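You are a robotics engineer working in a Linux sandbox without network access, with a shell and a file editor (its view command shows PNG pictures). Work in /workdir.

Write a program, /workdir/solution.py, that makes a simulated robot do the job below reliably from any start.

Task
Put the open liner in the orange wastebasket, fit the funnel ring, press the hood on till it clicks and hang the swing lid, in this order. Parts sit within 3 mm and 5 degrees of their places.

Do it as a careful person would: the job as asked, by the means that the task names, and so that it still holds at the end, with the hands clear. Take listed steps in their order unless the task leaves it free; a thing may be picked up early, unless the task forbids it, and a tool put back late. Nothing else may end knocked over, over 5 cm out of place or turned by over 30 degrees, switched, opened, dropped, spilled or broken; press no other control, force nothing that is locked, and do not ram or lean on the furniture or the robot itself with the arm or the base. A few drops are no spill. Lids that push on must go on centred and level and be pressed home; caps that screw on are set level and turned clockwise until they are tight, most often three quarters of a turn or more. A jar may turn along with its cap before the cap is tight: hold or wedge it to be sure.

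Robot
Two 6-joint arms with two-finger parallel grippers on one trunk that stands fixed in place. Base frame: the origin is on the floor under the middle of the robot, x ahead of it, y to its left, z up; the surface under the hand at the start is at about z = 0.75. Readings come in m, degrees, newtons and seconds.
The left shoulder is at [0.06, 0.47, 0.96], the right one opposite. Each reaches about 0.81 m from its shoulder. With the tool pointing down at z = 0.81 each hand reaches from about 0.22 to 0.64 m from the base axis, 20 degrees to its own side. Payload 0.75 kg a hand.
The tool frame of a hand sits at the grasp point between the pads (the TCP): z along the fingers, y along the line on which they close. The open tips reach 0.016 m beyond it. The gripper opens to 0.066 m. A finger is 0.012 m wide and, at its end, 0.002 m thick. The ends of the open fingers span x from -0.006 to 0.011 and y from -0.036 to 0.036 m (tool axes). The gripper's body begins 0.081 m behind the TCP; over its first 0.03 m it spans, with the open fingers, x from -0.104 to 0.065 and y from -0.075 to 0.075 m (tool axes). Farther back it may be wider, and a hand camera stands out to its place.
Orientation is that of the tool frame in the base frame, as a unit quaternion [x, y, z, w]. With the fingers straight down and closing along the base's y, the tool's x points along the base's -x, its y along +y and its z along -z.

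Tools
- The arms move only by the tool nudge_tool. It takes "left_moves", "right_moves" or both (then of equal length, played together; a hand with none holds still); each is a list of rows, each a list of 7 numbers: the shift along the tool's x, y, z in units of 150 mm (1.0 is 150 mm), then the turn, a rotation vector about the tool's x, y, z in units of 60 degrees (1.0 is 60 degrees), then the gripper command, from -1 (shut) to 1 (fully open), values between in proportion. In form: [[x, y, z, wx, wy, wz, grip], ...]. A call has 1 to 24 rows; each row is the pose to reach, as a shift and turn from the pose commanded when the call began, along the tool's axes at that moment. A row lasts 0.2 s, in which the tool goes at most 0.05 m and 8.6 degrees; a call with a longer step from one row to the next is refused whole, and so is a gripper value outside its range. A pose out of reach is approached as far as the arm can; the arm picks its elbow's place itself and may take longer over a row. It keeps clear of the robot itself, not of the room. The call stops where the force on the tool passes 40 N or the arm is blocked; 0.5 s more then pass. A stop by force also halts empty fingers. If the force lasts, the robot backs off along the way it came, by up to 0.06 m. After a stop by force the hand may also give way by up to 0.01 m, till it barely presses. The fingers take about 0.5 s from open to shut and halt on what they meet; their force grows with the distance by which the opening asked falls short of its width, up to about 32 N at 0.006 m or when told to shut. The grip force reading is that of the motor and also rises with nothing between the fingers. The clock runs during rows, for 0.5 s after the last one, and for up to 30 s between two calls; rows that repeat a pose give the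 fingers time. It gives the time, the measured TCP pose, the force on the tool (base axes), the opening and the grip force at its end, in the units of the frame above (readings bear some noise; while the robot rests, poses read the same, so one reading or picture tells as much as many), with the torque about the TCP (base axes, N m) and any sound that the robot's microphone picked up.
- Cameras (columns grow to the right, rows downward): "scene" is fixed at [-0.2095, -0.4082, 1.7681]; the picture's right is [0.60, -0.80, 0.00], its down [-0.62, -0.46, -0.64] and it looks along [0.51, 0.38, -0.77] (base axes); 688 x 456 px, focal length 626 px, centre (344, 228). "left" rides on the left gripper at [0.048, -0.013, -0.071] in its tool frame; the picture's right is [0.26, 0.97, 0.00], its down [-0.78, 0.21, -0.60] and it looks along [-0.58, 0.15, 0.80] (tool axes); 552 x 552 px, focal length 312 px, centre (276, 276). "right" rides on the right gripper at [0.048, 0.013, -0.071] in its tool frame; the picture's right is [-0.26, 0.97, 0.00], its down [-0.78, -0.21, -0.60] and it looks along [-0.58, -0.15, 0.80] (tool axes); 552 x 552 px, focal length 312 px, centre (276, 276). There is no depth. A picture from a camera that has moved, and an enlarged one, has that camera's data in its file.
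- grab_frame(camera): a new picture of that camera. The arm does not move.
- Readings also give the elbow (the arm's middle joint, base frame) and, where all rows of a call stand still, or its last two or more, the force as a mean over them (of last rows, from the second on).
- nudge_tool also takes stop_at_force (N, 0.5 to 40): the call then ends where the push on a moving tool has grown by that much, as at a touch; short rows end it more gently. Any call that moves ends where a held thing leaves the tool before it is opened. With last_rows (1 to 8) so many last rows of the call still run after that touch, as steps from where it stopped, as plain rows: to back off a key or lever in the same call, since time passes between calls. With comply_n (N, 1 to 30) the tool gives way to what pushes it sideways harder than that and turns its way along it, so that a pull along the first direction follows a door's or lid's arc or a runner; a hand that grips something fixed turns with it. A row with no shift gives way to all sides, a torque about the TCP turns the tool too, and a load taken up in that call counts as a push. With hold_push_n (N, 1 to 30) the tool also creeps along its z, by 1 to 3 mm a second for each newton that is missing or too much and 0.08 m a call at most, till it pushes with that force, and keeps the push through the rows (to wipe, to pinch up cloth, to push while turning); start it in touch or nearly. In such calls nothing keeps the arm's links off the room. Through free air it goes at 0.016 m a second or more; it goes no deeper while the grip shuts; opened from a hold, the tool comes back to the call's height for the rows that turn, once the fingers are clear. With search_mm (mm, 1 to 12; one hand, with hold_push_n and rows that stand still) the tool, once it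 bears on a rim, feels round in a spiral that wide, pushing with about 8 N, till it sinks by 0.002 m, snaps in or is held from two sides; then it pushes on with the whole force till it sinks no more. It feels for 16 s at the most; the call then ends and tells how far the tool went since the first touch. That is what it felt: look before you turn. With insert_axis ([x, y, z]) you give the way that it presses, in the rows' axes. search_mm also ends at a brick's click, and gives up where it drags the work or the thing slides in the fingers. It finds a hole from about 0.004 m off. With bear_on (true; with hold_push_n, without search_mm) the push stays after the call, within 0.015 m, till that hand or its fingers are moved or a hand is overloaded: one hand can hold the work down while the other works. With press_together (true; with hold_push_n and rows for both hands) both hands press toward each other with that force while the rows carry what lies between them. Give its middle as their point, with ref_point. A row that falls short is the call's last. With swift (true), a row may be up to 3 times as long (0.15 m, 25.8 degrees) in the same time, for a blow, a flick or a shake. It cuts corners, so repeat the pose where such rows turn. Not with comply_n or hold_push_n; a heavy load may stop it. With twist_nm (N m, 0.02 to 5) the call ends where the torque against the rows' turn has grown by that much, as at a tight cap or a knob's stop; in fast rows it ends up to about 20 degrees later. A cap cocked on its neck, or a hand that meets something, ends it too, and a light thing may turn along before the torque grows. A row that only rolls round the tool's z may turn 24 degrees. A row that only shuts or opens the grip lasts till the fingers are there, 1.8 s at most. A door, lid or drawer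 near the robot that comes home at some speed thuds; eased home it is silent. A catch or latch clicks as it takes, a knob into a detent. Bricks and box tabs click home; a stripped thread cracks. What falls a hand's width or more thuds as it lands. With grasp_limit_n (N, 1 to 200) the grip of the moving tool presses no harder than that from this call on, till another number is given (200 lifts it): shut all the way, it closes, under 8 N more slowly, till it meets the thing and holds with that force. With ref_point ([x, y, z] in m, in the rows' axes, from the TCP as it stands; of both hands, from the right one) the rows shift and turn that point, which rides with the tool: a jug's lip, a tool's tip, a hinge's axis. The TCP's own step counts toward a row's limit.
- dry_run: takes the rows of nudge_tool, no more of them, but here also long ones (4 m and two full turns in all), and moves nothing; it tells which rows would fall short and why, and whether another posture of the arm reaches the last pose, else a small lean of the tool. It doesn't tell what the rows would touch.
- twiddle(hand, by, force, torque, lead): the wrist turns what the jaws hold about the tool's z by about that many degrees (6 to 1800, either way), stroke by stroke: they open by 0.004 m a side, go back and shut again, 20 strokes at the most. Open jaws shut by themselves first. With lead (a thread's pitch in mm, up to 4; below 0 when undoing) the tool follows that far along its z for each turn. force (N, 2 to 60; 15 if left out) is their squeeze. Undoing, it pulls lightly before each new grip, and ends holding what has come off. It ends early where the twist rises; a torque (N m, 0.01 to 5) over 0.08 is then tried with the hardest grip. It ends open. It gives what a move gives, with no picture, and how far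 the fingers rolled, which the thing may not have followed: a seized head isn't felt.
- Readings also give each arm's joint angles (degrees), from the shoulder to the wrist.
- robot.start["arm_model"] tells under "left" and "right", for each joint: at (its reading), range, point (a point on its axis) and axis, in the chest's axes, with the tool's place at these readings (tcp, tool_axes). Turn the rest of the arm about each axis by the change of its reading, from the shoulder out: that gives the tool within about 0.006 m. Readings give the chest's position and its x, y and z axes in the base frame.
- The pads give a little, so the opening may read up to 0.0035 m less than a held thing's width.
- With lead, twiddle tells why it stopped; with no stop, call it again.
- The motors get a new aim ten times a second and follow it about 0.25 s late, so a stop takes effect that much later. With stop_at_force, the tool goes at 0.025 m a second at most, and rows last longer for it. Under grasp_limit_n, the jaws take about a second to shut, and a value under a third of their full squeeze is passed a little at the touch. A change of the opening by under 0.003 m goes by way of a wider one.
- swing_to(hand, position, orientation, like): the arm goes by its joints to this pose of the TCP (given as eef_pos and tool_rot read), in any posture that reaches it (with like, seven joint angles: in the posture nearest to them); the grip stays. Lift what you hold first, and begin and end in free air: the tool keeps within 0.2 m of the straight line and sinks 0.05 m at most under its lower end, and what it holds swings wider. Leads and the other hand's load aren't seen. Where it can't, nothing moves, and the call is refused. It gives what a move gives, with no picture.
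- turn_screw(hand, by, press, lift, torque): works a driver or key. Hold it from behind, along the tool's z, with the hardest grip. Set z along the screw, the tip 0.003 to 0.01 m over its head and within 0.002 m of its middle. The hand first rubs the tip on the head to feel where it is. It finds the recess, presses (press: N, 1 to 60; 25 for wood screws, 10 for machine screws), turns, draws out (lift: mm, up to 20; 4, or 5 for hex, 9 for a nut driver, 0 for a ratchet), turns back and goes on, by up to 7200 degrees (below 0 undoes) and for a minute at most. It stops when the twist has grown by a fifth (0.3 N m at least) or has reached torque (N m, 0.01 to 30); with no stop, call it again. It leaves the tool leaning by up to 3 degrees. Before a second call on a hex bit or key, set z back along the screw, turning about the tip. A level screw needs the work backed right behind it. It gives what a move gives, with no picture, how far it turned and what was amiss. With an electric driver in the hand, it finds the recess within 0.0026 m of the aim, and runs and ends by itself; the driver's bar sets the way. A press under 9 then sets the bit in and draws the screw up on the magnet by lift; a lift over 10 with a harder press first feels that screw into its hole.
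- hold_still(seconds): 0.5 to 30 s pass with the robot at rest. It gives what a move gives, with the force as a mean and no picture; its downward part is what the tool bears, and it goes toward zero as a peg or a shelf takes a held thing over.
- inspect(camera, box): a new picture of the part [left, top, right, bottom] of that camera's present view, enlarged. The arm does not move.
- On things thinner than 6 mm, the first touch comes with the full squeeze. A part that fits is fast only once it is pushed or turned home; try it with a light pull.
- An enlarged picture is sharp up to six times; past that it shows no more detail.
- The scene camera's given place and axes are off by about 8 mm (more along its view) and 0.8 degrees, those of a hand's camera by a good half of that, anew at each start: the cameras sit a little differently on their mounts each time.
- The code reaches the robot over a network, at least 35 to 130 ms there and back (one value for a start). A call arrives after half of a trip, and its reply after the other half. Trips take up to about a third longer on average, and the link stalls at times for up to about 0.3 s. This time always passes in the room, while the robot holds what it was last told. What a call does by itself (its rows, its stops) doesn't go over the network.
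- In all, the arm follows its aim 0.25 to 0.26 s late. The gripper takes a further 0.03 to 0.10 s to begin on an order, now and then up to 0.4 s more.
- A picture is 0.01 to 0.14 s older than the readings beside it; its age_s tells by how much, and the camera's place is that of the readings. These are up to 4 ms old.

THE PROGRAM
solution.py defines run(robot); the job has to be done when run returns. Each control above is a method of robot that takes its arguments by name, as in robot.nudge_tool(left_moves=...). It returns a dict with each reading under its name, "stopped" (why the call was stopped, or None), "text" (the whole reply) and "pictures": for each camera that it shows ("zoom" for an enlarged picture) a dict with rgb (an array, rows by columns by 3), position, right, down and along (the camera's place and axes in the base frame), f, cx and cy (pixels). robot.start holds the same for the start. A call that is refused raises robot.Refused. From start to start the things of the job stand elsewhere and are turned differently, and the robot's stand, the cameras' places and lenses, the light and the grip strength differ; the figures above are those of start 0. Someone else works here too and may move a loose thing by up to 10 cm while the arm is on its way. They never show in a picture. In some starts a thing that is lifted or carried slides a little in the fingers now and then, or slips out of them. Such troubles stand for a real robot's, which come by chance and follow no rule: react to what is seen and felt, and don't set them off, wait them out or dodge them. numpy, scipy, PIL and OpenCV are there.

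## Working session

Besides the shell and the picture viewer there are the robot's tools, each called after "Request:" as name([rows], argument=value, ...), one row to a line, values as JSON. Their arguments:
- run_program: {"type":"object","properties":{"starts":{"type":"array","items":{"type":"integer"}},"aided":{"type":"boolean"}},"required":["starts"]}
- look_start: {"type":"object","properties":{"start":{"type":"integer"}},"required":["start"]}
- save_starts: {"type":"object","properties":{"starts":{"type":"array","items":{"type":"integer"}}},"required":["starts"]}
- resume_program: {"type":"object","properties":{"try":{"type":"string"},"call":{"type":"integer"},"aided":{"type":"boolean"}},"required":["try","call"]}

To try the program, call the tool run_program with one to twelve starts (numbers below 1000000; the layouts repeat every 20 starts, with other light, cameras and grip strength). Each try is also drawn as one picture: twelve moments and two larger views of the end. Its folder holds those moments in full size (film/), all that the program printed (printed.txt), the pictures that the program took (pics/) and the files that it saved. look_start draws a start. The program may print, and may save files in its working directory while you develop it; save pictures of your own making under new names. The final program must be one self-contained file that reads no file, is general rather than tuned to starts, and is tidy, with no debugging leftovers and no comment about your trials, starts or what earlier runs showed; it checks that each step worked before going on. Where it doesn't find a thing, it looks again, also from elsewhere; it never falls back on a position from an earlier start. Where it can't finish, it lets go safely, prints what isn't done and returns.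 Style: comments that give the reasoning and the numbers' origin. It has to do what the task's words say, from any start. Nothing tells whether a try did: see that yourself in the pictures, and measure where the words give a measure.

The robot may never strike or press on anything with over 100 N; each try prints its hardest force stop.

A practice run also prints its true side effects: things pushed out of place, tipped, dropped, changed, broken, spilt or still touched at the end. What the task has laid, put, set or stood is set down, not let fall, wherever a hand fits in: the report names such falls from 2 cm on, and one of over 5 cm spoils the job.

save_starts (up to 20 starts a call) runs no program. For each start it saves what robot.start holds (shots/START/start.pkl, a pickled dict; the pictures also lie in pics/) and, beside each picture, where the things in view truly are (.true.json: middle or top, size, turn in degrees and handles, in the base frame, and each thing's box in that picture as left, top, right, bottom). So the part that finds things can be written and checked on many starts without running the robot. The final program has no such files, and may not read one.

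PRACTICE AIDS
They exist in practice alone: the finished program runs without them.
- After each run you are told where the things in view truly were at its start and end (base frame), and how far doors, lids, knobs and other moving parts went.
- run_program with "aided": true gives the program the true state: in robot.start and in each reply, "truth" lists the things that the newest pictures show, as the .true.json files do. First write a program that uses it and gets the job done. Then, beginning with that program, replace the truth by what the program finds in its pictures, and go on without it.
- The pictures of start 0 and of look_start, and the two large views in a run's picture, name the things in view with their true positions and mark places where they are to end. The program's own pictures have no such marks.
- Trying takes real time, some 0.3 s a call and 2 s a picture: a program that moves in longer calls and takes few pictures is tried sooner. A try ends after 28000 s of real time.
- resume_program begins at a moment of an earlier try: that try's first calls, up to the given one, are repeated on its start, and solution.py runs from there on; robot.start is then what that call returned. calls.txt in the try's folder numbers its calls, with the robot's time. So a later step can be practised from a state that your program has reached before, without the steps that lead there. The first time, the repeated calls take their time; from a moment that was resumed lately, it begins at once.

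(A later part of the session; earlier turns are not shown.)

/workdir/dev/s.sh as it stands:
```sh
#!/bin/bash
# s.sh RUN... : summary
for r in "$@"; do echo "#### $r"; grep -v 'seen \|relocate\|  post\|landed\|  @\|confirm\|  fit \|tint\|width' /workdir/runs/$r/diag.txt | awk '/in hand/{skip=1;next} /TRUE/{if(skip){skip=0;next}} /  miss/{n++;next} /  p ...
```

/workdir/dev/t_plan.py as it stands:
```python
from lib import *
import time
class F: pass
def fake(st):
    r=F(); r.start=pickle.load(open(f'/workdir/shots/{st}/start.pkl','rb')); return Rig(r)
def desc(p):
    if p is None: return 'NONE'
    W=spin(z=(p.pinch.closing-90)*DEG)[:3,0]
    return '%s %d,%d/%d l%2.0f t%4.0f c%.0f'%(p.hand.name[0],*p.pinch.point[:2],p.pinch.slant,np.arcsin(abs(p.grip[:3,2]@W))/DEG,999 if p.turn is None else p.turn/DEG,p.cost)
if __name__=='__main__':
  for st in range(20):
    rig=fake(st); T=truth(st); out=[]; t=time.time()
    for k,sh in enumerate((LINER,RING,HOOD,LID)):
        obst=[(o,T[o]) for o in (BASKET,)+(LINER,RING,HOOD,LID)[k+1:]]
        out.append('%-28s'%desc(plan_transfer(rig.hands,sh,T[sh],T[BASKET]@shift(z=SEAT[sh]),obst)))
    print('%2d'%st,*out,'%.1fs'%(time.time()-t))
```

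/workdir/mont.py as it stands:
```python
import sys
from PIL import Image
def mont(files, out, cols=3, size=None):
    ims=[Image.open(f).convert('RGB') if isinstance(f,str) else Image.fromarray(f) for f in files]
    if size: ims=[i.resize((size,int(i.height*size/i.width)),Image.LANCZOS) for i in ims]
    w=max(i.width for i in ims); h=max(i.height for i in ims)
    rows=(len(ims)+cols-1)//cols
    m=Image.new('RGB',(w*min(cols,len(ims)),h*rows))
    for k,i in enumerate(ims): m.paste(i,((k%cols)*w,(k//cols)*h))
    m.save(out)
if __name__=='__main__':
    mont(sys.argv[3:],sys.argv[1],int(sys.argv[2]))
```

```bash
cd /workdir && cat runs/039_start163/diag.txt | grep -v 'seen ' | cut -c1-170 | head -90
```

```text
  @ 22 complete
== liner ['l 37,46/0 l24 t  67 c12', 'r 60,23/0 l24 t  -2 c15'] 63.9
  @ 22 pick
  confirm 0.87/264 [2.0 -2.0 3.8 | -1.0 0.1 0.4]
  confirm 0.87/247 [1.1 0.8 4.2 | -0.0 0.3 -0.3]
  confirm 0.92/214 [0.5 0.4 1.5 | 0.1 0.3 -0.3]
  landed [-1.0 -0.1 1.7 | -0.3 0.2 0.0]
  width 0.0014 28.0
  @ 42 release
  relocate 0.92/278 [5.6 -11.5 0.0 | -0.0 -0.0 1.0]
  post [ 182. -238.  319.]
  relocate 0.92/323 [3.0 -1.1 0.0 | -0.0 -0.0 0.3]
  post [ 348. -145.  444.]
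  @ 79 pick
  confirm 0.41/160 [-1.0 -1.0 -0.3 | -0.2 0.0 0.2]
  confirm 0.62/138 [-20.3 3.7 -0.9 | -0.3 -1.2 -1.2]
  confirm 0.49/125 [0.1 -1.4 0.1 | -0.2 0.0 0.1]
  confirm 0.44/137 [20.4 -4.8 0.3 | -1.7 -0.1 1.9]
  confirm 0.44/98 [0.4 -2.5 0.3 | -0.1 -0.0 -0.0]
  confirm 0.44/71 [1.8 -24.5 1.6 | -0.1 0.0 1.9]
Trouble: the liner is not where it was.
  @ 88 take_stock
== liner ['r 43,46/0 l 8 t  31 c4'] 238.7
  relocate 0.95/329 [4.3 -4.2 0.0 | 0.0 0.0 -0.3]
  post [ 190. -257.  404.]
  relocate 0.80/279 [3.4 -5.4 -0.0 | 0.0 0.0 0.1]
  relocate 0.80/280 [8.0 -7.1 -0.0 | 0.0 0.0 -0.0]
  relocate 0.80/279 [3.3 -5.4 -0.0 | 0.0 0.0 0.1]
  post [373. -56. 444.]
  @ 116 pick
  confirm 0.32/170 [0.6 -1.3 0.2 | -0.0 -0.0 0.0]
  confirm 0.72/158 [-11.1 -1.2 -0.3 | -0.5 -0.4 0.6]
  confirm 0.54/135 [0.7 -0.4 0.0 | -0.5 -0.0 -0.2]
  confirm 0.50/134 [2.1 -1.1 0.1 | -0.8 -0.0 0.4]
  confirm 0.54/109 [1.4 -0.3 0.4 | 0.3 -0.0 -0.0]
  confirm 0.35/88 [3.2 -19.2 1.7 | -0.0 -0.1 1.4]
  landed [0.4 -0.4 0.6 | -0.1 0.1 0.1]
  width 0.0 22.0
Trouble: the liner is not firmly in the fingers.
  @ 127 take_stock
== liner ['r 43,46/0 l 8 t  32 c6'] 316.7
  relocate 0.95/328 [3.9 -4.5 -0.0 | 0.0 0.0 -0.5]
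  post [ 189. -257.  404.]
  relocate 0.80/275 [2.7 -6.2 -0.0 | 0.0 0.0 0.3]
  relocate 0.79/276 [7.3 -7.6 -0.0 | 0.0 0.0 0.2]
  relocate 0.80/275 [2.6 -6.2 -0.0 | 0.0 0.0 0.3]
  post [373. -57. 444.]
  @ 156 pick
  confirm 0.56/168 [-1.4 -1.0 -0.2 | 0.1 -0.2 0.4]
  confirm 0.79/155 [-13.4 -0.4 -0.4 | -1.0 -0.7 1.1]
  confirm 0.62/134 [1.0 -1.1 0.1 | -0.5 0.0 0.1]
  confirm 0.16/134 [6.9 -15.1 0.6 | -1.8 0.1 5.5]
  confirm 0.64/107 [0.9 -0.6 0.4 | 0.2 0.0 0.1]
  confirm 0.43/76 [-8.1 -19.8 2.2 | -0.2 0.0 -0.2]
  landed [1.3 1.4 0.6 | 0.0 0.1 0.3]
  width 0.0 21.7
Trouble: the liner is not firmly in the fingers.
  @ 169 take_stock
== liner ['r 43,46/0 l 8 t  32 c9'] 401.2
  relocate 0.95/326 [3.1 -4.5 -0.0 | 0.0 0.0 -0.4]
  post [ 190. -257.  404.]
  relocate 0.83/271 [2.8 -4.9 -0.0 | 0.0 0.0 0.2]
  relocate 0.82/271 [7.4 -6.3 -0.0 | 0.0 0.0 0.1]
  relocate 0.83/271 [2.7 -4.9 -0.0 | 0.0 0.0 0.2]
  post [373. -56. 444.]
  @ 198 pick
  confirm 0.36/169 [-0.3 -1.2 0.0 | 0.0 -0.0 0.0]
  confirm 0.75/158 [-10.5 -0.9 -0.1 | -0.3 -0.3 0.8]
  confirm 0.54/135 [1.5 -0.8 0.1 | -0.5 -0.0 -0.2]
  confirm 0.53/134 [3.5 -1.7 -0.4 | -0.9 -0.0 0.4]
  confirm 0.56/107 [0.6 -1.0 0.2 | 0.0 -0.0 0.0]
  confirm 0.50/111 [6.6 -3.7 -0.3 | -0.8 -0.0 2.6]
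  landed [0.5 0.3 0.7 | -0.1 -0.0 0.1]
  width 0.0 21.8
Trouble: the liner is not firmly in the fingers.
  @ 210 take_stock
== liner ['r 43,46/0 l 8 t  32 c11'] 484.2
  relocate 0.94/326 [2.9 -4.4 -0.0 | 0.0 0.0 -0.4]
  post [ 190. -257.  404.]
  relocate 0.80/271 [2.7 -4.4 -0.0 | 0.0 0.0 0.0]
  relocate 0.79/271 [7.4 -5.8 -0.0 | 0.0 0.0 -0.1]
  relocate 0.80/271 [2.6 -4.4 -0.0 | 0.0 0.0 0.1]
  post [373. -56. 444.]
  @ 239 pick
  confirm 0.56/169 [-1.3 -1.0 -0.2 | 0.1 -0.1 0.6]
  confirm 0.79/155 [-13.0 -0.5 -1.0 | -1.1 -0.9 0.9]
  confirm 0.65/133 [0.4 -0.8 -0.1 | -0.6 0.1 0.2]
  confirm 0.53/150 [12.8 -2.0 0.6 | -1.1 -0.1 0.8]
  confirm 0.64/107 [1.0 -0.6 0.4 | 0.2 0.0 0.1]
  confirm 0.49/115 [12.5 -1.9 0.4 | -0.2 -0.1 1.3]
```

View /workdir/runs/039_start163/film.png

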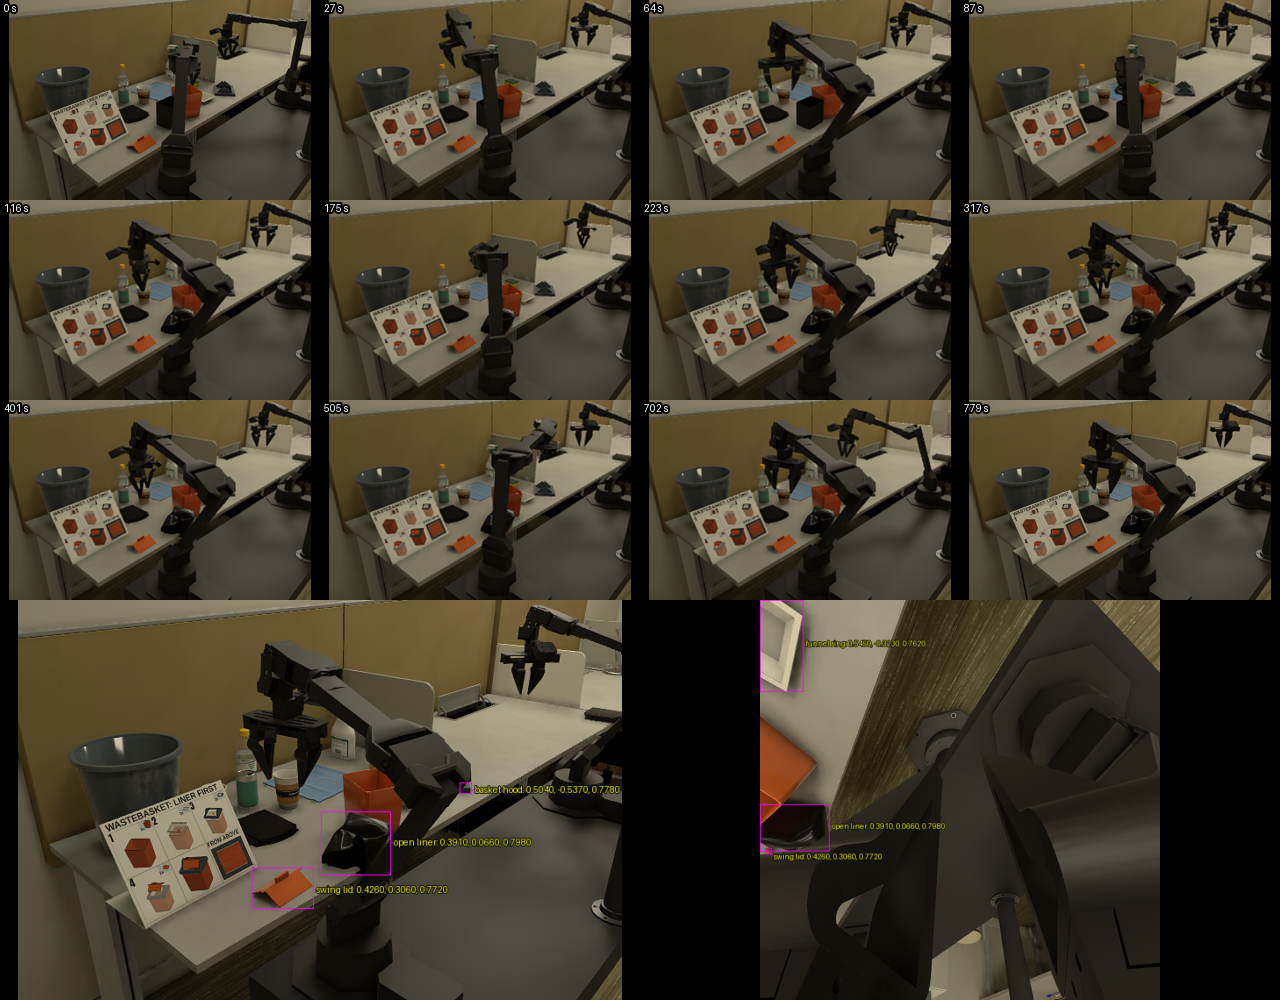

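```bash
cd /workdir && sed -n 22,60p runs/039_start163/calls.txt | cut -c1-200; cat dev/t_tr.py; cat dev/t_pic.py; cd dev && python3 t_tr.py 039_start163 22 62 "open liner"
```

```text
22 63.9 s nudge_tool
23 65.9 s nudge_tool
24 69.7 s nudge_tool
25 69.8 s grab_frame
26 71.6 s nudge_tool
27 71.7 s grab_frame
28 74.0 s nudge_tool
29 75.8 s nudge_tool
30 77.7 s nudge_tool
31 79.4 s nudge_tool
32 81.8 s nudge_tool
33 83.6 s nudge_tool
34 85.4 s nudge_tool
35 85.5 s grab_frame
36 87.3 s nudge_tool
37 89.1 s nudge_tool
38 91.7 s nudge_tool
39 95.5 s nudge_tool
40 99.9 s nudge_tool
41 102.5 s nudge_tool
42 105.1 s nudge_tool
43 106.5 s nudge_tool
44 109.7 s nudge_tool
45 110.9 s nudge_tool
46 115.5 s nudge_tool
47 117.7 s nudge_tool
48 117.8 s grab_frame
49 121.5 s nudge_tool
50 121.5 s grab_frame
51 125.2 s nudge_tool
52 125.3 s grab_frame
53 129.2 s nudge_tool
54 129.3 s grab_frame
55 133.1 s nudge_tool
56 133.2 s grab_frame
57 137.9 s nudge_tool
58 138.0 s grab_frame
59 141.1 s nudge_tool
60 143.2 s nudge_tool
from lib import *
# t_tr.py RUN FROM TO name... : truth and hands over calls
log=pickle.load(open(glob.glob(f'/workdir/runs/{sys.argv[1]}*/log.pkl')[0],'rb'))
for i in range(int(sys.argv[2]),int(sys.argv[3])):
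    n,kw,r=log[i]; T={t['name']:t for t in r.get('truth') or []}
    s='%d %s %s'%(i,n[:6],'/'.join(k[0]+str(len(v)) if k.endswith('moves') else str(v) for k,v in kw.items() if k!='box'))
    for h in HANDS:
        if h+'_moves' in kw: s+=' %s F%s w%.0f'%((np.array(r[h+'_eef_pos'])*1000).round(0),np.round(r[h+'_contact_force']),r[h+'_gripper_width']*1000)
    for a in sys.argv[4:]:
        for k,t in T.items():
            if a in k and 'leaflet' not in k and not(a=='basket' and 'hood' in k): s+=' | %s %s y%s t%s'%(a,(np.array(t['centre'])*1000).round(0),t.get('yaw'),t.get('tilt'))
    print(s)
from lib import *
# t_pic.py RUN statecall call... : pictures with the finger model
run=sys.argv[1]
log=pickle.load(open(glob.glob(f'/workdir/runs/{run}*/log.pkl')[0],'rb'))
start=log[0][2]; ims=[]
for h in HANDS:
    m,q=camera_mount(h,start['pictures'][h]); print(h,m[:3,3]/MM,q)
for i in map(int,sys.argv[2:]):
    n,kw,r=log[i]; h=kw['camera']; m,q=camera_mount(h,start['pictures'][h])
    rd=[x[2] for x in log[:i] if 'left_eef_pos' in x[2]][-1]
    d=r['pictures'].get('zoom') or r['pictures'][h]
    p=Picture(d,None,[apply(inverse(m),gripper_surface(rd[h+'_gripper_width']))])
    ims.append(draw(p,[],screens=True))
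mont(ims,'/workdir/v/see.png',3 if len(ims)>4 else 2)
22 nudge_ r15 [ 240. -441. 1141.] F[4. 2. 5.] w66 | open liner [470.  55. 808.] yNone tNone
23 nudge_ l4 [ 241.  447. 1137.] F[1. 1. 0.] w26 | open liner [470.  55. 808.] yNone tNone
24 nudge_ l16 [427. 132. 988.] F[ 1. -1.  3.] w26 | open liner [470.  55. 808.] yNone tNone
25 grab_f left | open liner [470.  55. 808.] yNone tNone
26 nudge_ l5 [427. 104. 922.] F[ 0. -0.  2.] w26 | open liner [470.  55. 808.] yNone tNone
27 grab_f left | open liner [470.  55. 808.] yNone tNone
28 nudge_ l8 [424. 101. 904.] F[ 5. -3. -1.] w26 | open liner [470.  55. 808.] yNone tNone
29 nudge_ l6 [423.  99. 907.] F[-1.  2. -2.] w26 | open liner [470.  55. 808.] yNone tNone
30 nudge_ l6 [422. 101. 906.] F[ 0.  0. -2.] w26 | open liner [470.  55. 808.] yNone tNone
31 nudge_ l6 [425.  99. 908.] F[ 5. -3.  0.] w26 | open liner [470.  55. 808.] yNone tNone
32 nudge_ l9 [423.  91. 888.] F[ 0. -0. -1.] w26 | open liner [470.  55. 808.] yNone tNone
33 nudge_ l6 [424.  91. 886.] F[ 5. -4. -0.] w26 | open liner [470.  55. 808.] yNone tNone
34 nudge_ l6 [424.  91. 887.] F[ 1. -0. -1.] w26 | open liner [470.  55. 808.] yNone tNone
35 grab_f left | open liner [470.  55. 808.] yNone tNone
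36 nudge_ l4 [424.  91. 887.] F[1. 0. 1.] w1 | open liner [470.  55. 808.] yNone tNone
37 nudge_ l6 [422.  92. 917.] F[ 1.  0. -5.] w1 | open liner [460.  58. 830.] yNone tNone
38 nudge_ l10 [ 423.   89. 1054.] F[ 0. -0. -4.] w1 | open liner [458.  50. 967.] yNone tNone
39 nudge_ l16 [ 392.   19. 1065.] F[-6. 11. -5.] w1 | open liner [442.  39. 981.] yNone tNone
40 nudge_ l19 [393.  18. 907.] F[-0.  0.  2.] w1 | open liner [428.  29. 893.] yNone tNone
41 nudge_ l10 [392.  22. 890.] F[-0.  2. -2.] w1 | open liner [427.  33. 872.] yNone tNone
42 nudge_ l10 [392.  22. 875.] F[-1.  2. -1.] w1 | open liner [427.  34. 859.] yNone tNone
43 nudge_ l4 [393.  21. 875.] F[-1.  1. -1.] w3 | open liner [421.  32. 848.] yNone tNone
44 nudge_ l13 [393.  21. 899.] F[ 4. -6. -0.] w3 | open liner [421.  32. 869.] yNone tNone
45 nudge_ l3 [391.  24. 902.] F[ 0. -0. -5.] w3 | open liner [424.  32. 871.] yNone tNone
46 nudge_ l20 [ 243.  446. 1137.] F[ 4. -1.  4.] w14 | open liner [391.  66. 798.] yNone tNone
47 nudge_ l8 [ 296.  414. 1156.] F[-4.  2. -5.] w66 | open liner [391.  66. 798.] yNone tNone
48 grab_f left | open liner [391.  66. 798.] yNone tNone
49 nudge_ l8 [ 299.  209. 1158.] F[-4.  5. -5.] w66 | open liner [391.  66. 798.] yNone tNone
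50 grab_f left | open liner [391.  66. 798.] yNone tNone
51 nudge_ l6 [ 369.   76. 1122.] F[-8.  9. -6.] w66 | open liner [391.  66. 798.] yNone tNone
52 grab_f left | open liner [391.  66. 798.] yNone tNone
53 nudge_ l8 [ 430.  285. 1152.] F[11. -5.  6.] w66 | open liner [391.  66. 798.] yNone tNone
54 grab_f left | open liner [391.  66. 798.] yNone tNone
55 nudge_ l8 [ 223.  277. 1116.] F[ 4. -2.  3.] w66 | open liner [391.  66. 798.] yNone tNone
56 grab_f left | open liner [391.  66. 798.] yNone tNone
57 nudge_ l12 [ 401.  549. 1131.] F[-8. -2. -5.] w66 | open liner [391.  66. 798.] yNone tNone
58 grab_f left | open liner [391.  66. 798.] yNone tNone
59 nudge_ l7 [ 242.  449. 1138.] F[3. 1. 4.] w66 | open liner [391.  66. 798.] yNone tNone
60 nudge_ r7 [ 294. -409. 1160.] F[-5. -2. -6.] w66 | open liner [391.  66. 798.] yNone tNone
61 grab_f right | open liner [391.  66. 798.] yNone tNone
```

```bash
cd /workdir && dev/s.sh 038_start143 | head -40; ls runs/039_start163/film runs/039_start163/pics | head -40; cat dev/t_route.py; cat dev/lib.py
```

```text
#### 038_start143
== liner ['l -35,46/0 l32 t 87 c19', 'r 60,25/0 l24 t -22 c14'] 45.7
Trouble: the liner is not where it was.
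== liner ['r 39,46/0 l24 t -47 c11'] 172.0
Trouble: the liner is not where it was.
== liner ['r 39,46/0 l24 t -47 c11'] 228.4
Trouble: the liner is not where it was.
== liner ['r 42,46/0 l16 t -59 c8'] 304.6
(2 looks) sits [3.2 4.6 -0.0 | 0.0 -0.0 -0.3]
 TRUE liner [ 2.9 6.5 -13. ] yaw tilt 0 0.886
== nudge right 2 4.7 [1.4 0.5 -45.6 | -12.4 -21.8 177.3] 425.1
 gauge 0.0365 0.6
 TRUE liner [ 1.8 6.1 -14. ] yaw tilt 3 0.892
 sits [1.3 3.7 0.0 | 0.1 -0.1 -0.9]
 TRUE liner [ 1.3 4.8 -14. ] yaw tilt 0 0.886
== nudge right 1 1.6 [10.3 0.9 -41.8 | 7.0 16.0 1.0] 493.0
 gauge 0.0357 0.0
 TRUE liner [ -3.7 3.9 -14. ] yaw tilt 0 0.886
 sits [-2.7 2.0 0.0 | 0.0 -0.0 -1.3]
 TRUE liner [ -3.7 3.9 -14. ] yaw tilt 0 0.886
== nudge right 3 3.4 [6.6 0.9 -41.8 | -12.5 -10.9 178.7] 541.4
 gauge 0.0357 0.0
 TRUE liner [ 1.9 0.7 -13. ] yaw tilt 0 0.887
 sits [2.9 -0.6 -0.0 | 0.1 -0.0 0.3]
 TRUE liner [ 1.5 1.7 -13. ] yaw tilt 0 0.887
== nudge right 1 3.0 [-1.3 0.9 -41.8 | 6.9 24.0 1.5] 589.2
 gauge 0.0357 0.0
 TRUE liner [ -4.8 1.3 -14. ] yaw tilt 0 0.886
 sits [-1.9 -0.6 -0.0 | 0.1 -0.0 -1.1]
 TRUE liner [ -4.8 1.3 -14. ] yaw tilt 0 0.886
== funnel ring ['r 62,0/35 l 8 t -19 c5'] 642.5
(2 looks) went in [2.6 -0.8 0.9 | -0.2 -1.0 -0.0] highest 2.3 [6.9, 9.6, 1.8]
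 sits [-1.8 -1.3 2.4 | -0.4 -0.5 -0.5]
 TRUE funnel ring [-1.9 -0.7 67. ] yaw 0.0 tilt 1 0 
== hood ['r 61,0/0 l16 t 31 c1'] 771.1
(2 looks) went in [-1.5 -3.0 0.3 | -0.4 -0.2 0.8] highest 1.1 [4.0, 3.5, -0.6]
 sits [1.1 -1.4 2.4 | -0.0 0.3 0.4]
 TRUE hood [ 0. 0. 92.] yaw 0.0 tilt 0 0 
 press [30.0 -57.0 18.0 | -9.8 33.9 -85.2] [-30.0 57.0 18.0 | -16.2 15.4 92.0]
 push 0.75 [0.6, -1.2, 8.2] [-1.3, -1.4, 8.6] [ 1.8 -1.6 8.5] [4. 0.6 7.2]
runs/039_start163/film:
00_0s.png
01_27s.png
02_64s.png
03_87s.png
04_116s.png
05_175s.png
06_223s.png
07_317s.png
08_401s.png
09_505s.png
10_702s.png
11_779s.png

runs/039_start163/pics:
000_left.json
000_left.png
000_right.json
000_right.png
000_scene.json
000_scene.png
005_left.json
005_left.png
008_left.json
008_left.png
010_left.json
010_left.png
014_left.json
014_left.png
017_left.json
017_left.png
020_left.json
020_left.png
024_right.json
024_right.png
027_right.json
027_right.png
030_right.json
030_right.png
036_left.json
from t_plan import *
from multiprocessing import Pool
Hand.park=lambda s:None
CL=pickle.load(open('clutter.pkl','rb'))
def clutter(st,T):
    cx,cy=T[LINER][0,3]+.30,T[LINER][1,3]-.085
    g=lambda *r:np.array(list(itertools.product(*[np.linspace(a,b,int((b-a)/.01)+1) for a,b in r])))
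    L=CL.get(st,{}).get('basket leaflet') or dict(centre=[cx-.16,cy+.46],yaw=-87)
    lf=np.array([(x,-.08+.08*h/.213,h) for x,h,_ in g((-.165,.165),(0,.213),(0,0))])
    return {'div':g((cx-.12,cx+.3),(cy-.615,cy-.615),(.75,1.07)),'leaf':apply(shift(*L['centre'][:2],.75)@spin(z=L['yaw']*DEG),lf),'cup':g((cx-.045,cx+.045),(cy-.045,cy+.045),(.862,.862))}
from scipy.spatial import cKDTree
DENSE=np.array([(x,y,z) for x in np.linspace(-.104,.065,7) for y in np.linspace(-.075,.075,6) for z in (-.081,-.111)]+[(0,y,z) for y in (-.04,.04) for z in (0,-.04)])
def swept(plan):
    h=plan.hand; look=plan.source@plan.grip@LOOK_BACK; goal=h.angles_for(look); park=h.angles_for(shift(*np.multiply(PARKING,(1,h.side,1)))@DOWN); park[5]=goal[5]
    way=[park,*h.drawn_back(look),goal,h.angles_for(plan.source@plan.grip)]+[h.angles_for(f@plan.grip) for f in carry_path(plan)]+[h.angles_for(plan.goal@plan.grip)]
    way=np.concatenate([np.linspace(a,b,6) for a,b in zip(way,way[1:])])
    return np.concatenate([np.r_[apply(h.linkage.tool(a),DENSE),arm_points(h,a)] for a in way]+[apply(f,plan.shape.points[::5]) for f in carry_path(plan)])
def one(st):
    rig=fake(st); T=truth(st); out=[]; t=time.time(); front=min(apply(f,s.points)[:,0].min() for s,f in T.items())
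    job=Job.__new__(Job); job.rig=rig; job.stack=BASKET; [rig.new_spot(*e) for e in T.items()]; C={k:cKDTree(v) for k,v in clutter(st,T).items()}
    for k,sh in enumerate(ORDER):
        job.fitted={o:None for o in ORDER[:k]}
        r=plan_route(rig.hands,sh,T[sh],T[BASKET]@shift(z=SEAT[sh]),job.desk(sh))
        near=''
        if r:
            P=np.concatenate([swept(p) for p in r]); near=''.join(' !%s%d'%(n,d/MM) for n,c in C.items() for d in [c.query(P)[0].min()] if d<.035)
        if len(r)!=1 or r[0].cost>11 or near or (sh is RING and r[0].pinch.slant==30): out.append(sh.name[-4:]+' '+' + '.join(map(desc,r))+near)
        if r and VIEWS:
            try: job.choose_posts(r[-1])
            except Trouble: out.append(sh.name+' NOVIEW'); continue
            e=[unit((v@job.observer.mount)[:3,3]-apply(T[BASKET],(0,0,.17))) for v,_ in job.posts]
            a=np.arccos(np.clip(e[0]@e[-1],-1,1))/DEG
            if a<22: out.append('%s views %d'%(sh.name[-5:],a))
    return '%2d '%st+' | '.join(out)+' %.0fs'%(time.time()-t)
VIEWS='v' in sys.argv
if __name__=='__main__':
    with Pool(2) as p:
        for l in p.imap(one,[int(a) for a in sys.argv[1:] if a!='v'] or range(20)): print(l)
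import glob,sys,pickle,json
sys.path.insert(0,'/workdir')
exec(compile(''.join(open(f).read() for f in sorted(glob.glob('/workdir/src/[a-z]_*.py'))),'core','exec'))
from mont import mont
def fmt(v): return '[%s | %s]'%(' '.join('%.1f'%x for x in v[:3]/MM),' '.join('%.1f'%x for x in v[3:]/DEG))
NAMES={'funnel ring':RING,'swing lid':LID,'basket hood':HOOD,'orange wastebasket':BASKET,'open liner':LINER}
def truth(st):
    return {NAMES[t['name']]:pose(t['centre'][:2]+[.75],(0,0,t.get('yaw',93)*DEG)) for t in json.load(open(f'/workdir/shots/{st%20}/pics/000_scene.true.json'))['things'] if t['name'] in NAMES}
def toolT(s,h): return pose(s[h+'_eef_pos'],Rotation.from_quat(s[h+'_tool_rot']).as_rotvec())
def draw(pic,parts,z=1,gamma=.75,screens=False):
    im=np.uint8(255*(pic.rgb/255)**gamma)
    if screens:
        for s in pic.screens:
            cv2.drawContours(im,cv2.findContours(pic.paint(s),cv2.RETR_LIST,cv2.CHAIN_APPROX_NONE)[0],-1,(255,0,255),1)
    if z!=1: im=cv2.resize(im,None,fx=z,fy=z,interpolation=cv2.INTER_CUBIC if z>1 else cv2.INTER_AREA)
    for b in parts:
        P,n,f,w,c=pic.edges(b,parts,3)
        U=pic.pixels(apply(inverse(pic.camera.pose)@b.pose,P))
        for u,ww,m in zip(U,w,dot(U-f,n)):
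            u=np.round((u+.5)*z-.5).astype(int); im[u[1]:u[1]+1+(z>1),u[0]:u[0]+1+(z>1)]=(0,255,0) if ww>0 and abs(m)<1.3 else (0,160,255)
    return im
np.set_printoptions(suppress=True,linewidth=200)
def show(name,T): print(name,(T[:3,3]/MM).round(1),(Rotation.from_matrix(T[:3,:3]).as_euler('xyz')/DEG).round(1))
class Replay:
    """Shots of a logged run; .at(k) makes the rig see shot k."""
    def __init__(s,run):
        s.log=pickle.load(open(glob.glob(f'/workdir/runs/{run}*/log.pkl')[0],'rb')); s.start=s.log[0][2]; s.shots=[]; rd=s.start
        for i,(n,kw,r) in enumerate(s.log):
            if n in('grab_frame','inspect'): s.shots.append((i,kw['camera'],r,rd))
            elif 'left_eef_pos' in r: rd=r
        s.rig=Rig(s)
    def at(s,k,zoom=False):
        i,c,s.r,s.rig.reading=s.shots[k]
        if c=='scene': return None,None
        h=s.rig.hands[HANDS.index(c)]
        return h,s.rig.picture(h,around=apply(h.tool(),(0,0,.2)) if 'zoom' in s.r['pictures'] else None)
    def grab_frame(s,**k): return s.r
    inspect=grab_frame
SH={s.name:s for s in (BASKET,LINER,RING,HOOD,LID)}
def meas(run):
    return pickle.load(open(glob.glob(f'/workdir/runs/{run}/meas.pkl')[0],'rb'))
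def scene(m,final=True):
    """pictures and bodies of a kept measurement"""
    pics=[Picture(d,Body(c1 if final else c0,dd),sc) for k,(d,c0,sc,c1,dd) in enumerate(m["pics"])]
    stack=BASKET
    for n,f in m['fitted'].items(): stack=stack.joined(SH[n],f)
    return pics,(Body(m['frame'],ROUGHLY,SH[m['shape']]),Body(m['basket'] if final else m['prior'],m['doubt'],stack))
import io
class _U(pickle.Unpickler):
    def persistent_load(s,n): return None if n=='ROBOT' else globals()[n]
    def find_class(s,m,n): return globals()[n] if n in globals() and not m.startswith('numpy') else super().find_class(m,n)
def states(run): return pickle.load(open(f'/workdir/runs/{run}/states.pkl','rb'))[1]
def state(run,c,label=None): return _U(io.BytesIO([b for k,l,b in states(run) if k==c and label in (None,l)][-1])).load()
def logof(run): return pickle.load(open(f'/workdir/runs/{run}/log.pkl','rb'))
```

```bash
cd /workdir && dev/s.sh 039_start174 039_start167 039_start155 039_start156 039_start158
```

```text
#### 039_start174
== liner ['l 60,-23/0 l24 t -81 c12'] 50.2
(2 looks) sits [-1.6 2.7 -0.0 | 0.0 0.1 -1.8]
 TRUE liner [ -2.7 1.6 -13. ] yaw tilt 0 0.886
== nudge right 2 3.8 [15.4 0.9 -53.8 | 7.0 8.0 0.5] 165.3
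 gauge 0.036 0.3
 TRUE liner [ -2.7 1.6 -13. ] yaw tilt 0 0.886
 sits [-1.8 2.4 -0.0 | 0.0 0.1 -1.3]
 TRUE liner [ -2.7 1.6 -13. ] yaw tilt 0 0.886
== nudge left 3 2.3 [11.7 0.9 -41.8 | -37.1 -10.7 174.3] 233.6
 gauge 0.0362 0.0
 TRUE liner [ -1.7 1.4 -13. ] yaw tilt 0 0.887
 sits [-1.7 2.4 -0.0 | 0.0 0.1 -1.5]
 TRUE liner [ -2.7 1.6 -13. ] yaw tilt 0 0.886
== nudge right 2 3.2 [15.2 0.9 -53.8 | 7.0 8.0 0.5] 292.8
 gauge 0.036 0.0
 TRUE liner [ -3.1 -0.4 -13. ] yaw tilt 0 0.886
 sits [-2.7 0.9 -0.0 | 0.1 0.1 0.1]
 TRUE liner [ -3.1 -0.4 -13. ] yaw tilt 0 0.886
== nudge left 3 2.6 [-0.5 0.9 -41.8 | -37.1 -10.7 174.3] 359.6
 gauge 0.0362 0.1
 TRUE liner [ 0.2 1. -13. ] yaw tilt 0 0.886
 sits [-0.0 1.9 -0.0 | 0.0 0.1 -1.0]
 TRUE liner [ -0.8 1.2 -13. ] yaw tilt 0 0.886
== funnel ring ['r 0,52/30 l 0 t 123 c12'] 414.1
(2 looks) went in [1.2 -0.8 1.3 | -1.0 -0.2 0.0] highest 2.6 [3.8, 3.7, 0.2]
 sits [-0.4 4.0 1.9 | -0.2 -0.0 -0.0]
 TRUE funnel ring [-0.6 2.2 65. ] yaw 0.0 tilt 0 0 
== nudge left 0 4.1 [-0.3 -33.0 -11.0 | -37.4 -0.0 176.1] 573.1
 TRUE funnel ring [ 0.6 -2.2 65. ] yaw -1.0 tilt 1 1 
 sits [-0.5 -0.8 1.5 | -0.2 -0.0 -0.2]
 TRUE funnel ring [-0.4 -2. 65. ] yaw -1.0 tilt 0 0 
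== hood ['r 61,0/0 l16 t 100 c6'] 629.4
(2 looks) went in [-0.5 1.7 4.0 | -0.8 1.1 0.6] highest 6.5 [2.9, 2.1, 0.5]
(2 looks) went in [-0.6 1.8 -0.3 | -0.7 0.8 0.7] highest 1.6 [-0.2, -0.8, -2.8]
 sits [-1.1 1.6 3.6 | 0.2 0.0 -0.1]
 TRUE hood [-1. 0.2 92. ] yaw 0.0 tilt 0 0 
 press [0.0 57.0 18.0 | -21.6 5.5 90.3] [0.0 -57.0 18.0 | 30.9 21.2 -107.6]
 push 0.75 [-3.0, 3.2, 6.7] [2.4, 1.7, 9.4] [ 2. -1.1 7.5] [2. 2. 6.1]
 !! 387 nudge_tool snap None
 push 1.0 [-2.2, 1.1, 10.1] [-2.6, -1.2, 7.1] [ 1.6 -0.9 6.4] [1.9 1.9 5.4]
== swing lid ['l 0,0/0 l48 t -83 c8'] 845.6
Trouble: the swing lid is not where it was.
== swing lid ['l 0,0/0 l24 t 999 c10'] 910.0
(2 looks) went in [-0.3 -0.6 1.5 | 0.2 -0.4 0.1] highest 2.1 [-4.1, 3.6, -2.9]
 sits [1.8 -1.8 2.9 | 0.9 0.3 0.1]
 TRUE swing lid [ 1. -0.2 106. ] yaw 0.0 tilt 1 0 
 resync [-1.68115625 -0.7249527 0.92172018 -0.13498072 0.30472963 -1.16900599]
Done.
cpu 135
#### 039_start167
== liner ['l 33,46/0 l32 t -1 c13'] 48.6
(3 looks) sits [2.3 1.3 -0.0 | 0.0 0.0 -0.0]
 TRUE liner [ -2.1 -1.9 -13. ] yaw tilt 0 0.886
== nudge right 1 2.4 [0.2 0.9 -41.8 | 7.0 8.0 0.5] 173.7
 gauge 0.036 0.0
 TRUE liner [ -2.1 -1.9 -13. ] yaw tilt 0 0.886
 sits [2.0 1.3 -0.0 | 0.0 0.0 -0.0]
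 TRUE liner [ -2.1 -1.9 -13. ] yaw tilt 0 0.886
== nudge right 1 2.0 [0.1 0.9 -41.8 | 7.0 8.0 0.5] 239.0
 gauge 0.036 0.0
 TRUE liner [ -1.1 -1.9 -13. ] yaw tilt 0 0.887
 sits [1.4 1.1 -0.0 | 0.0 -0.0 -0.1]
 TRUE liner [ -1.1 -1.9 -13. ] yaw tilt 0 0.886
== funnel ring ['r 20,52/30 l 0 t 122 c13', 'r 60,0/40 l 0 t 13 c2'] 300.4
(2 looks) went in [-0.1 -1.0 2.7 | -0.0 0.3 0.3] highest 3.1 [-0.6, -0.1, -0.5]
 sits [2.4 -1.3 -0.0 | -0.4 0.0 0.0]
 TRUE funnel ring [-3. 1.1 65. ] yaw 1.0 tilt 0 0 
== nudge right 3 2.4 [0.1 -33.0 -11.0 | -12.6 -0.0 179.6] 521.9
 TRUE funnel ring [ 0.1 2. 66. ] yaw 0.0 tilt 0 0 
 sits [0.0 -0.5 0.2 | -0.5 0.6 0.2]
 TRUE funnel ring [ 0.1 2. 65. ] yaw 0.0 tilt 0 0 
== hood ['r 61,0/0 l 0 t 73 c0'] 574.7
(2 looks) went in [2.3 -2.3 -1.9 | 0.5 -0.4 -0.1] highest -0.7 [5.0, 4.5, -0.7]
 sits [1.1 0.2 3.0 | 0.0 0.6 -0.2]
 TRUE hood [ 0. 0. 92.] yaw -1.0 tilt 0 0 
 press [55.0 -57.0 18.0 | 25.2 24.8 86.6] [-55.0 57.0 18.0 | -23.0 17.6 162.7]
 push 0.5 [-8.2, 8.8, 4.0] [-0.5, -1.5, 6.4] [ 2.5 -1. 7.7] [1.7 1.5 5.1]
 !! 344 nudge_tool snap None
 push 0.75 [6.1, -5.1, 9.1] [-3.3, -2.4, 5.5] [ 2.8 -0.9 6.5] [1.6 1.5 3.4]
== swing lid ['l 0,0/0 l40 t 4 c7'] 738.0
(2 looks) went in [0.3 -0.7 1.0 | -0.5 -0.5 -0.0] highest 1.9 [2.3, -1.2, -0.9]
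 sits [-0.5 -0.5 0.9 | -0.2 0.2 -0.1]
 TRUE swing lid [ 0.1 1. 106. ] yaw -1.0 tilt 0 0 
Done.
cpu 107
#### 039_start155
== liner ['l -46,46/0 l 0 t 86 c1', 'r 60,27/0 l16 t -14 c8'] 49.6
(4 looks) sits [5.7 -4.3 0.0 | 0.0 -0.1 0.2]
 TRUE liner [ 6.3 -4.6 -13. ] yaw tilt 0 0.886
== nudge right 1 5.6 [-0.5 0.9 -41.8 | 7.0 8.0 0.5] 239.3
 gauge 0.0357 0.1
 TRUE liner [ 1.5 -5.8 -13. ] yaw tilt 0 0.886
 sits [0.4 -5.2 0.0 | -0.1 -0.1 0.3]
 TRUE liner [ 1.2 -4.9 -13. ] yaw tilt 0 0.886
== nudge right 0 5.3 [-1.2 0.9 -53.8 | 7.0 8.0 0.5] 292.6
 gauge 0.0357 0.0
 TRUE liner [ 1.9 -3.6 -13. ] yaw tilt 0 0.886
 sits [1.2 -3.9 0.0 | -0.1 -0.1 0.5]
 TRUE liner [ 1. -3.9 -13. ] yaw tilt 0 0.886
== nudge right 0 4.0 [-3.2 0.9 -53.8 | 7.0 8.0 0.5] 358.5
 gauge 0.0357 0.2
 TRUE liner [ 1. 0.2 -13. ] yaw tilt 0 0.887
 sits [1.0 -1.0 0.0 | -0.0 -0.1 0.3]
 TRUE liner [ 1.2 -0.7 -13. ] yaw tilt 0 0.886
== funnel ring ['r 65,20/30 l 8 t -13 c14'] 418.2
(2 looks) went in [0.7 -1.2 2.0 | -0.2 -0.5 -0.2] highest 2.8 [0.7, 0.3, -0.1]
 sits [-2.4 -1.2 1.2 | 0.2 0.4 0.3]
 TRUE funnel ring [-1.9 -0.5 65. ] yaw 0.0 tilt 0 0 
== hood ['r 61,0/0 l 0 t -69 c0'] 549.0
(2 looks) went in [2.8 2.3 1.7 | 0.8 0.4 0.1] highest 3.2 [2.7, 2.9, 0.3]
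 sits [0.3 -4.4 4.8 | -0.3 -0.1 -0.4]
 TRUE hood [ 0.2 -1. 92. ] yaw 0.0 tilt 0 0 
 press [0.0 -57.0 18.0 | 21.4 27.0 -74.5] [0.0 57.0 18.0 | -16.0 15.5 90.8]
 push 0.5 [3.3, -2.2, 10.8] [-2.1, -2.8, 7.0] [ 2.7 -1.3 9.9] [1.4 0.2 3.2]
 !! 351 nudge_tool snap None
 push 0.75 [-4.1, 3.2, 7.1] [-3.2, -2.4, 5.2] [ 2.9 -0.7 9.2] [1.4 0.7 2.1]
== swing lid ['l 0,0/0 l56 t -98 c17'] 725.4
(2 looks) went in [-1.4 -0.1 3.4 | -0.1 -0.3 -0.5] highest 3.8 [-3.7, 10.6, -0.4]
 sits [-0.5 1.0 1.5 | 0.7 0.4 -0.2]
 TRUE swing lid [ 0. 0. 106.] yaw 0.0 tilt 1 0 
Done.
cpu 125
#### 039_start156
== liner ['l 46,46/0 l 0 t -38 c0'] 49.0
(2 looks) sits [-1.3 0.9 -0.0 | -0.0 0.0 -1.3]
 TRUE liner [ -2.8 0.5 -13. ] yaw tilt 0 0.886
== funnel ring ['r 65,0/30 l 0 t 71 c11'] 154.1
(2 looks) went in [1.2 1.7 0.2 | -0.2 0.7 -0.3] highest 1.3 [-0.2, 2.0, -1.3]
 sits [1.4 -1.6 0.4 | -0.3 0.3 -0.8]
 TRUE funnel ring [ 1.1 -1.7 65. ] yaw -1.0 tilt 0 0 
== hood ['r 61,0/0 l 0 t 51 c0'] 274.7
(2 looks) went in [2.1 -3.0 -2.4 | 1.1 -0.1 -0.4] highest -1.0 [4.4, 5.7, 0.4]
 sits [1.3 -1.4 2.8 | 1.0 0.5 -1.8]
 TRUE hood [-0.8 -0.6 92. ] yaw 0.0 tilt 0 0 
 press [55.0 57.0 18.0 | -2.2 7.8 31.1] [-55.0 -57.0 18.0 | 26.2 -7.5 -149.8]
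 push 0.75 [1.6, -1.3, 8.9] [-1.2, -2.7, 6.0] [ 1.4 -1.6 4.6] [1.1 0.5 3.2]
 !! 217 nudge_tool snap None
 push 1.0 [-2.1, 3.0, 8.3] [-1.1, -1.7, 6.0] [ 1.4 -1.3 4. ] [1.5 0.8 2.2]
== swing lid ['l 0,0/0 l 8 t 57 c1'] 436.5
(2 looks) went in [-0.9 -0.8 0.6 | -0.1 -0.1 0.0] highest 0.8 [2.1, -3.0, -0.2]
 sits [0.1 -0.4 0.9 | 0.4 0.2 0.1]
 TRUE swing lid [ 1.4 -0.3 106. ] yaw 0.0 tilt 0 0 
Done.
cpu 79
#### 039_start158
== liner ['l -28,46/0 l40 t 72 c23'] 49.9
(3 looks) sits [-0.3 -0.9 -0.0 | -0.0 -0.1 1.7]
 TRUE liner [ -0.7 -1.2 -13. ] yaw tilt 0 0.886
== funnel ring ['r 0,47/40 l 0 t 97 c3'] 184.3
Trouble: the funnel ring is not where it was.
== funnel ring ['r 0,47/40 l 8 t 99 c5'] 242.6
(2 looks) went in [-2.0 1.1 2.1 | 1.2 0.3 -0.5] highest 3.9 [-1.0, -1.1, 0.3]
 sits [-0.8 -2.7 0.8 | 0.5 0.6 0.4]
 TRUE funnel ring [-1.4 -2.4 65. ] yaw 0.0 tilt 0 0 
== nudge left 2 3.3 [5.2 -33.0 -11.0 | -49.6 -0.0 173.0] 381.2
 TRUE funnel ring [-1.2 0.7 65. ] yaw 0.0 tilt 0 0 
 sits [-0.4 -0.0 0.9 | 0.6 0.6 0.8]
 TRUE funnel ring [-1.2 0.7 65. ] yaw 0.0 tilt 0 0 
== hood ['r 61,0/0 l24 t -19 c1'] 444.4
(2 looks) went in [1.5 -1.2 0.0 | -0.0 0.1 0.6] highest 0.2 [4.9, 4.5, 0.2]
 sits [1.1 -0.3 3.5 | -0.0 -0.3 0.9]
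 TRUE hood [ 0.3 -1. 92. ] yaw 0.0 tilt 0 0 
 press [-0.0 -57.0 18.0 | -0.5 33.4 -56.8] [0.0 57.0 18.0 | -20.6 33.1 120.1]
 push 0.75 [2.1, -1.6, 9.2] [1.4, 0.6, 6.8] [ 1.7 -2.3 8.7] [2. 0.7 4.9]
 !! 282 nudge_tool snap None
 push 1.0 [4.3, -3.7, 12.0] [-4.0, -2.1, 6.5] [ 1.6 -2.4 7.7] [1.8 0.6 3.8]
== swing lid ['l 0,0/0 l48 t 999 c12'] 635.2
(2 looks) went in [-0.9 0.1 1.0 | -0.2 0.2 0.8] highest 1.4 [3.1, -3.8, 0.9]
 sits [0.4 0.5 1.1 | 0.5 -0.6 0.9]
 TRUE swing lid [ 0. 0. 106.] yaw 0.0 tilt 0 0 
Done.
cpu 107
```

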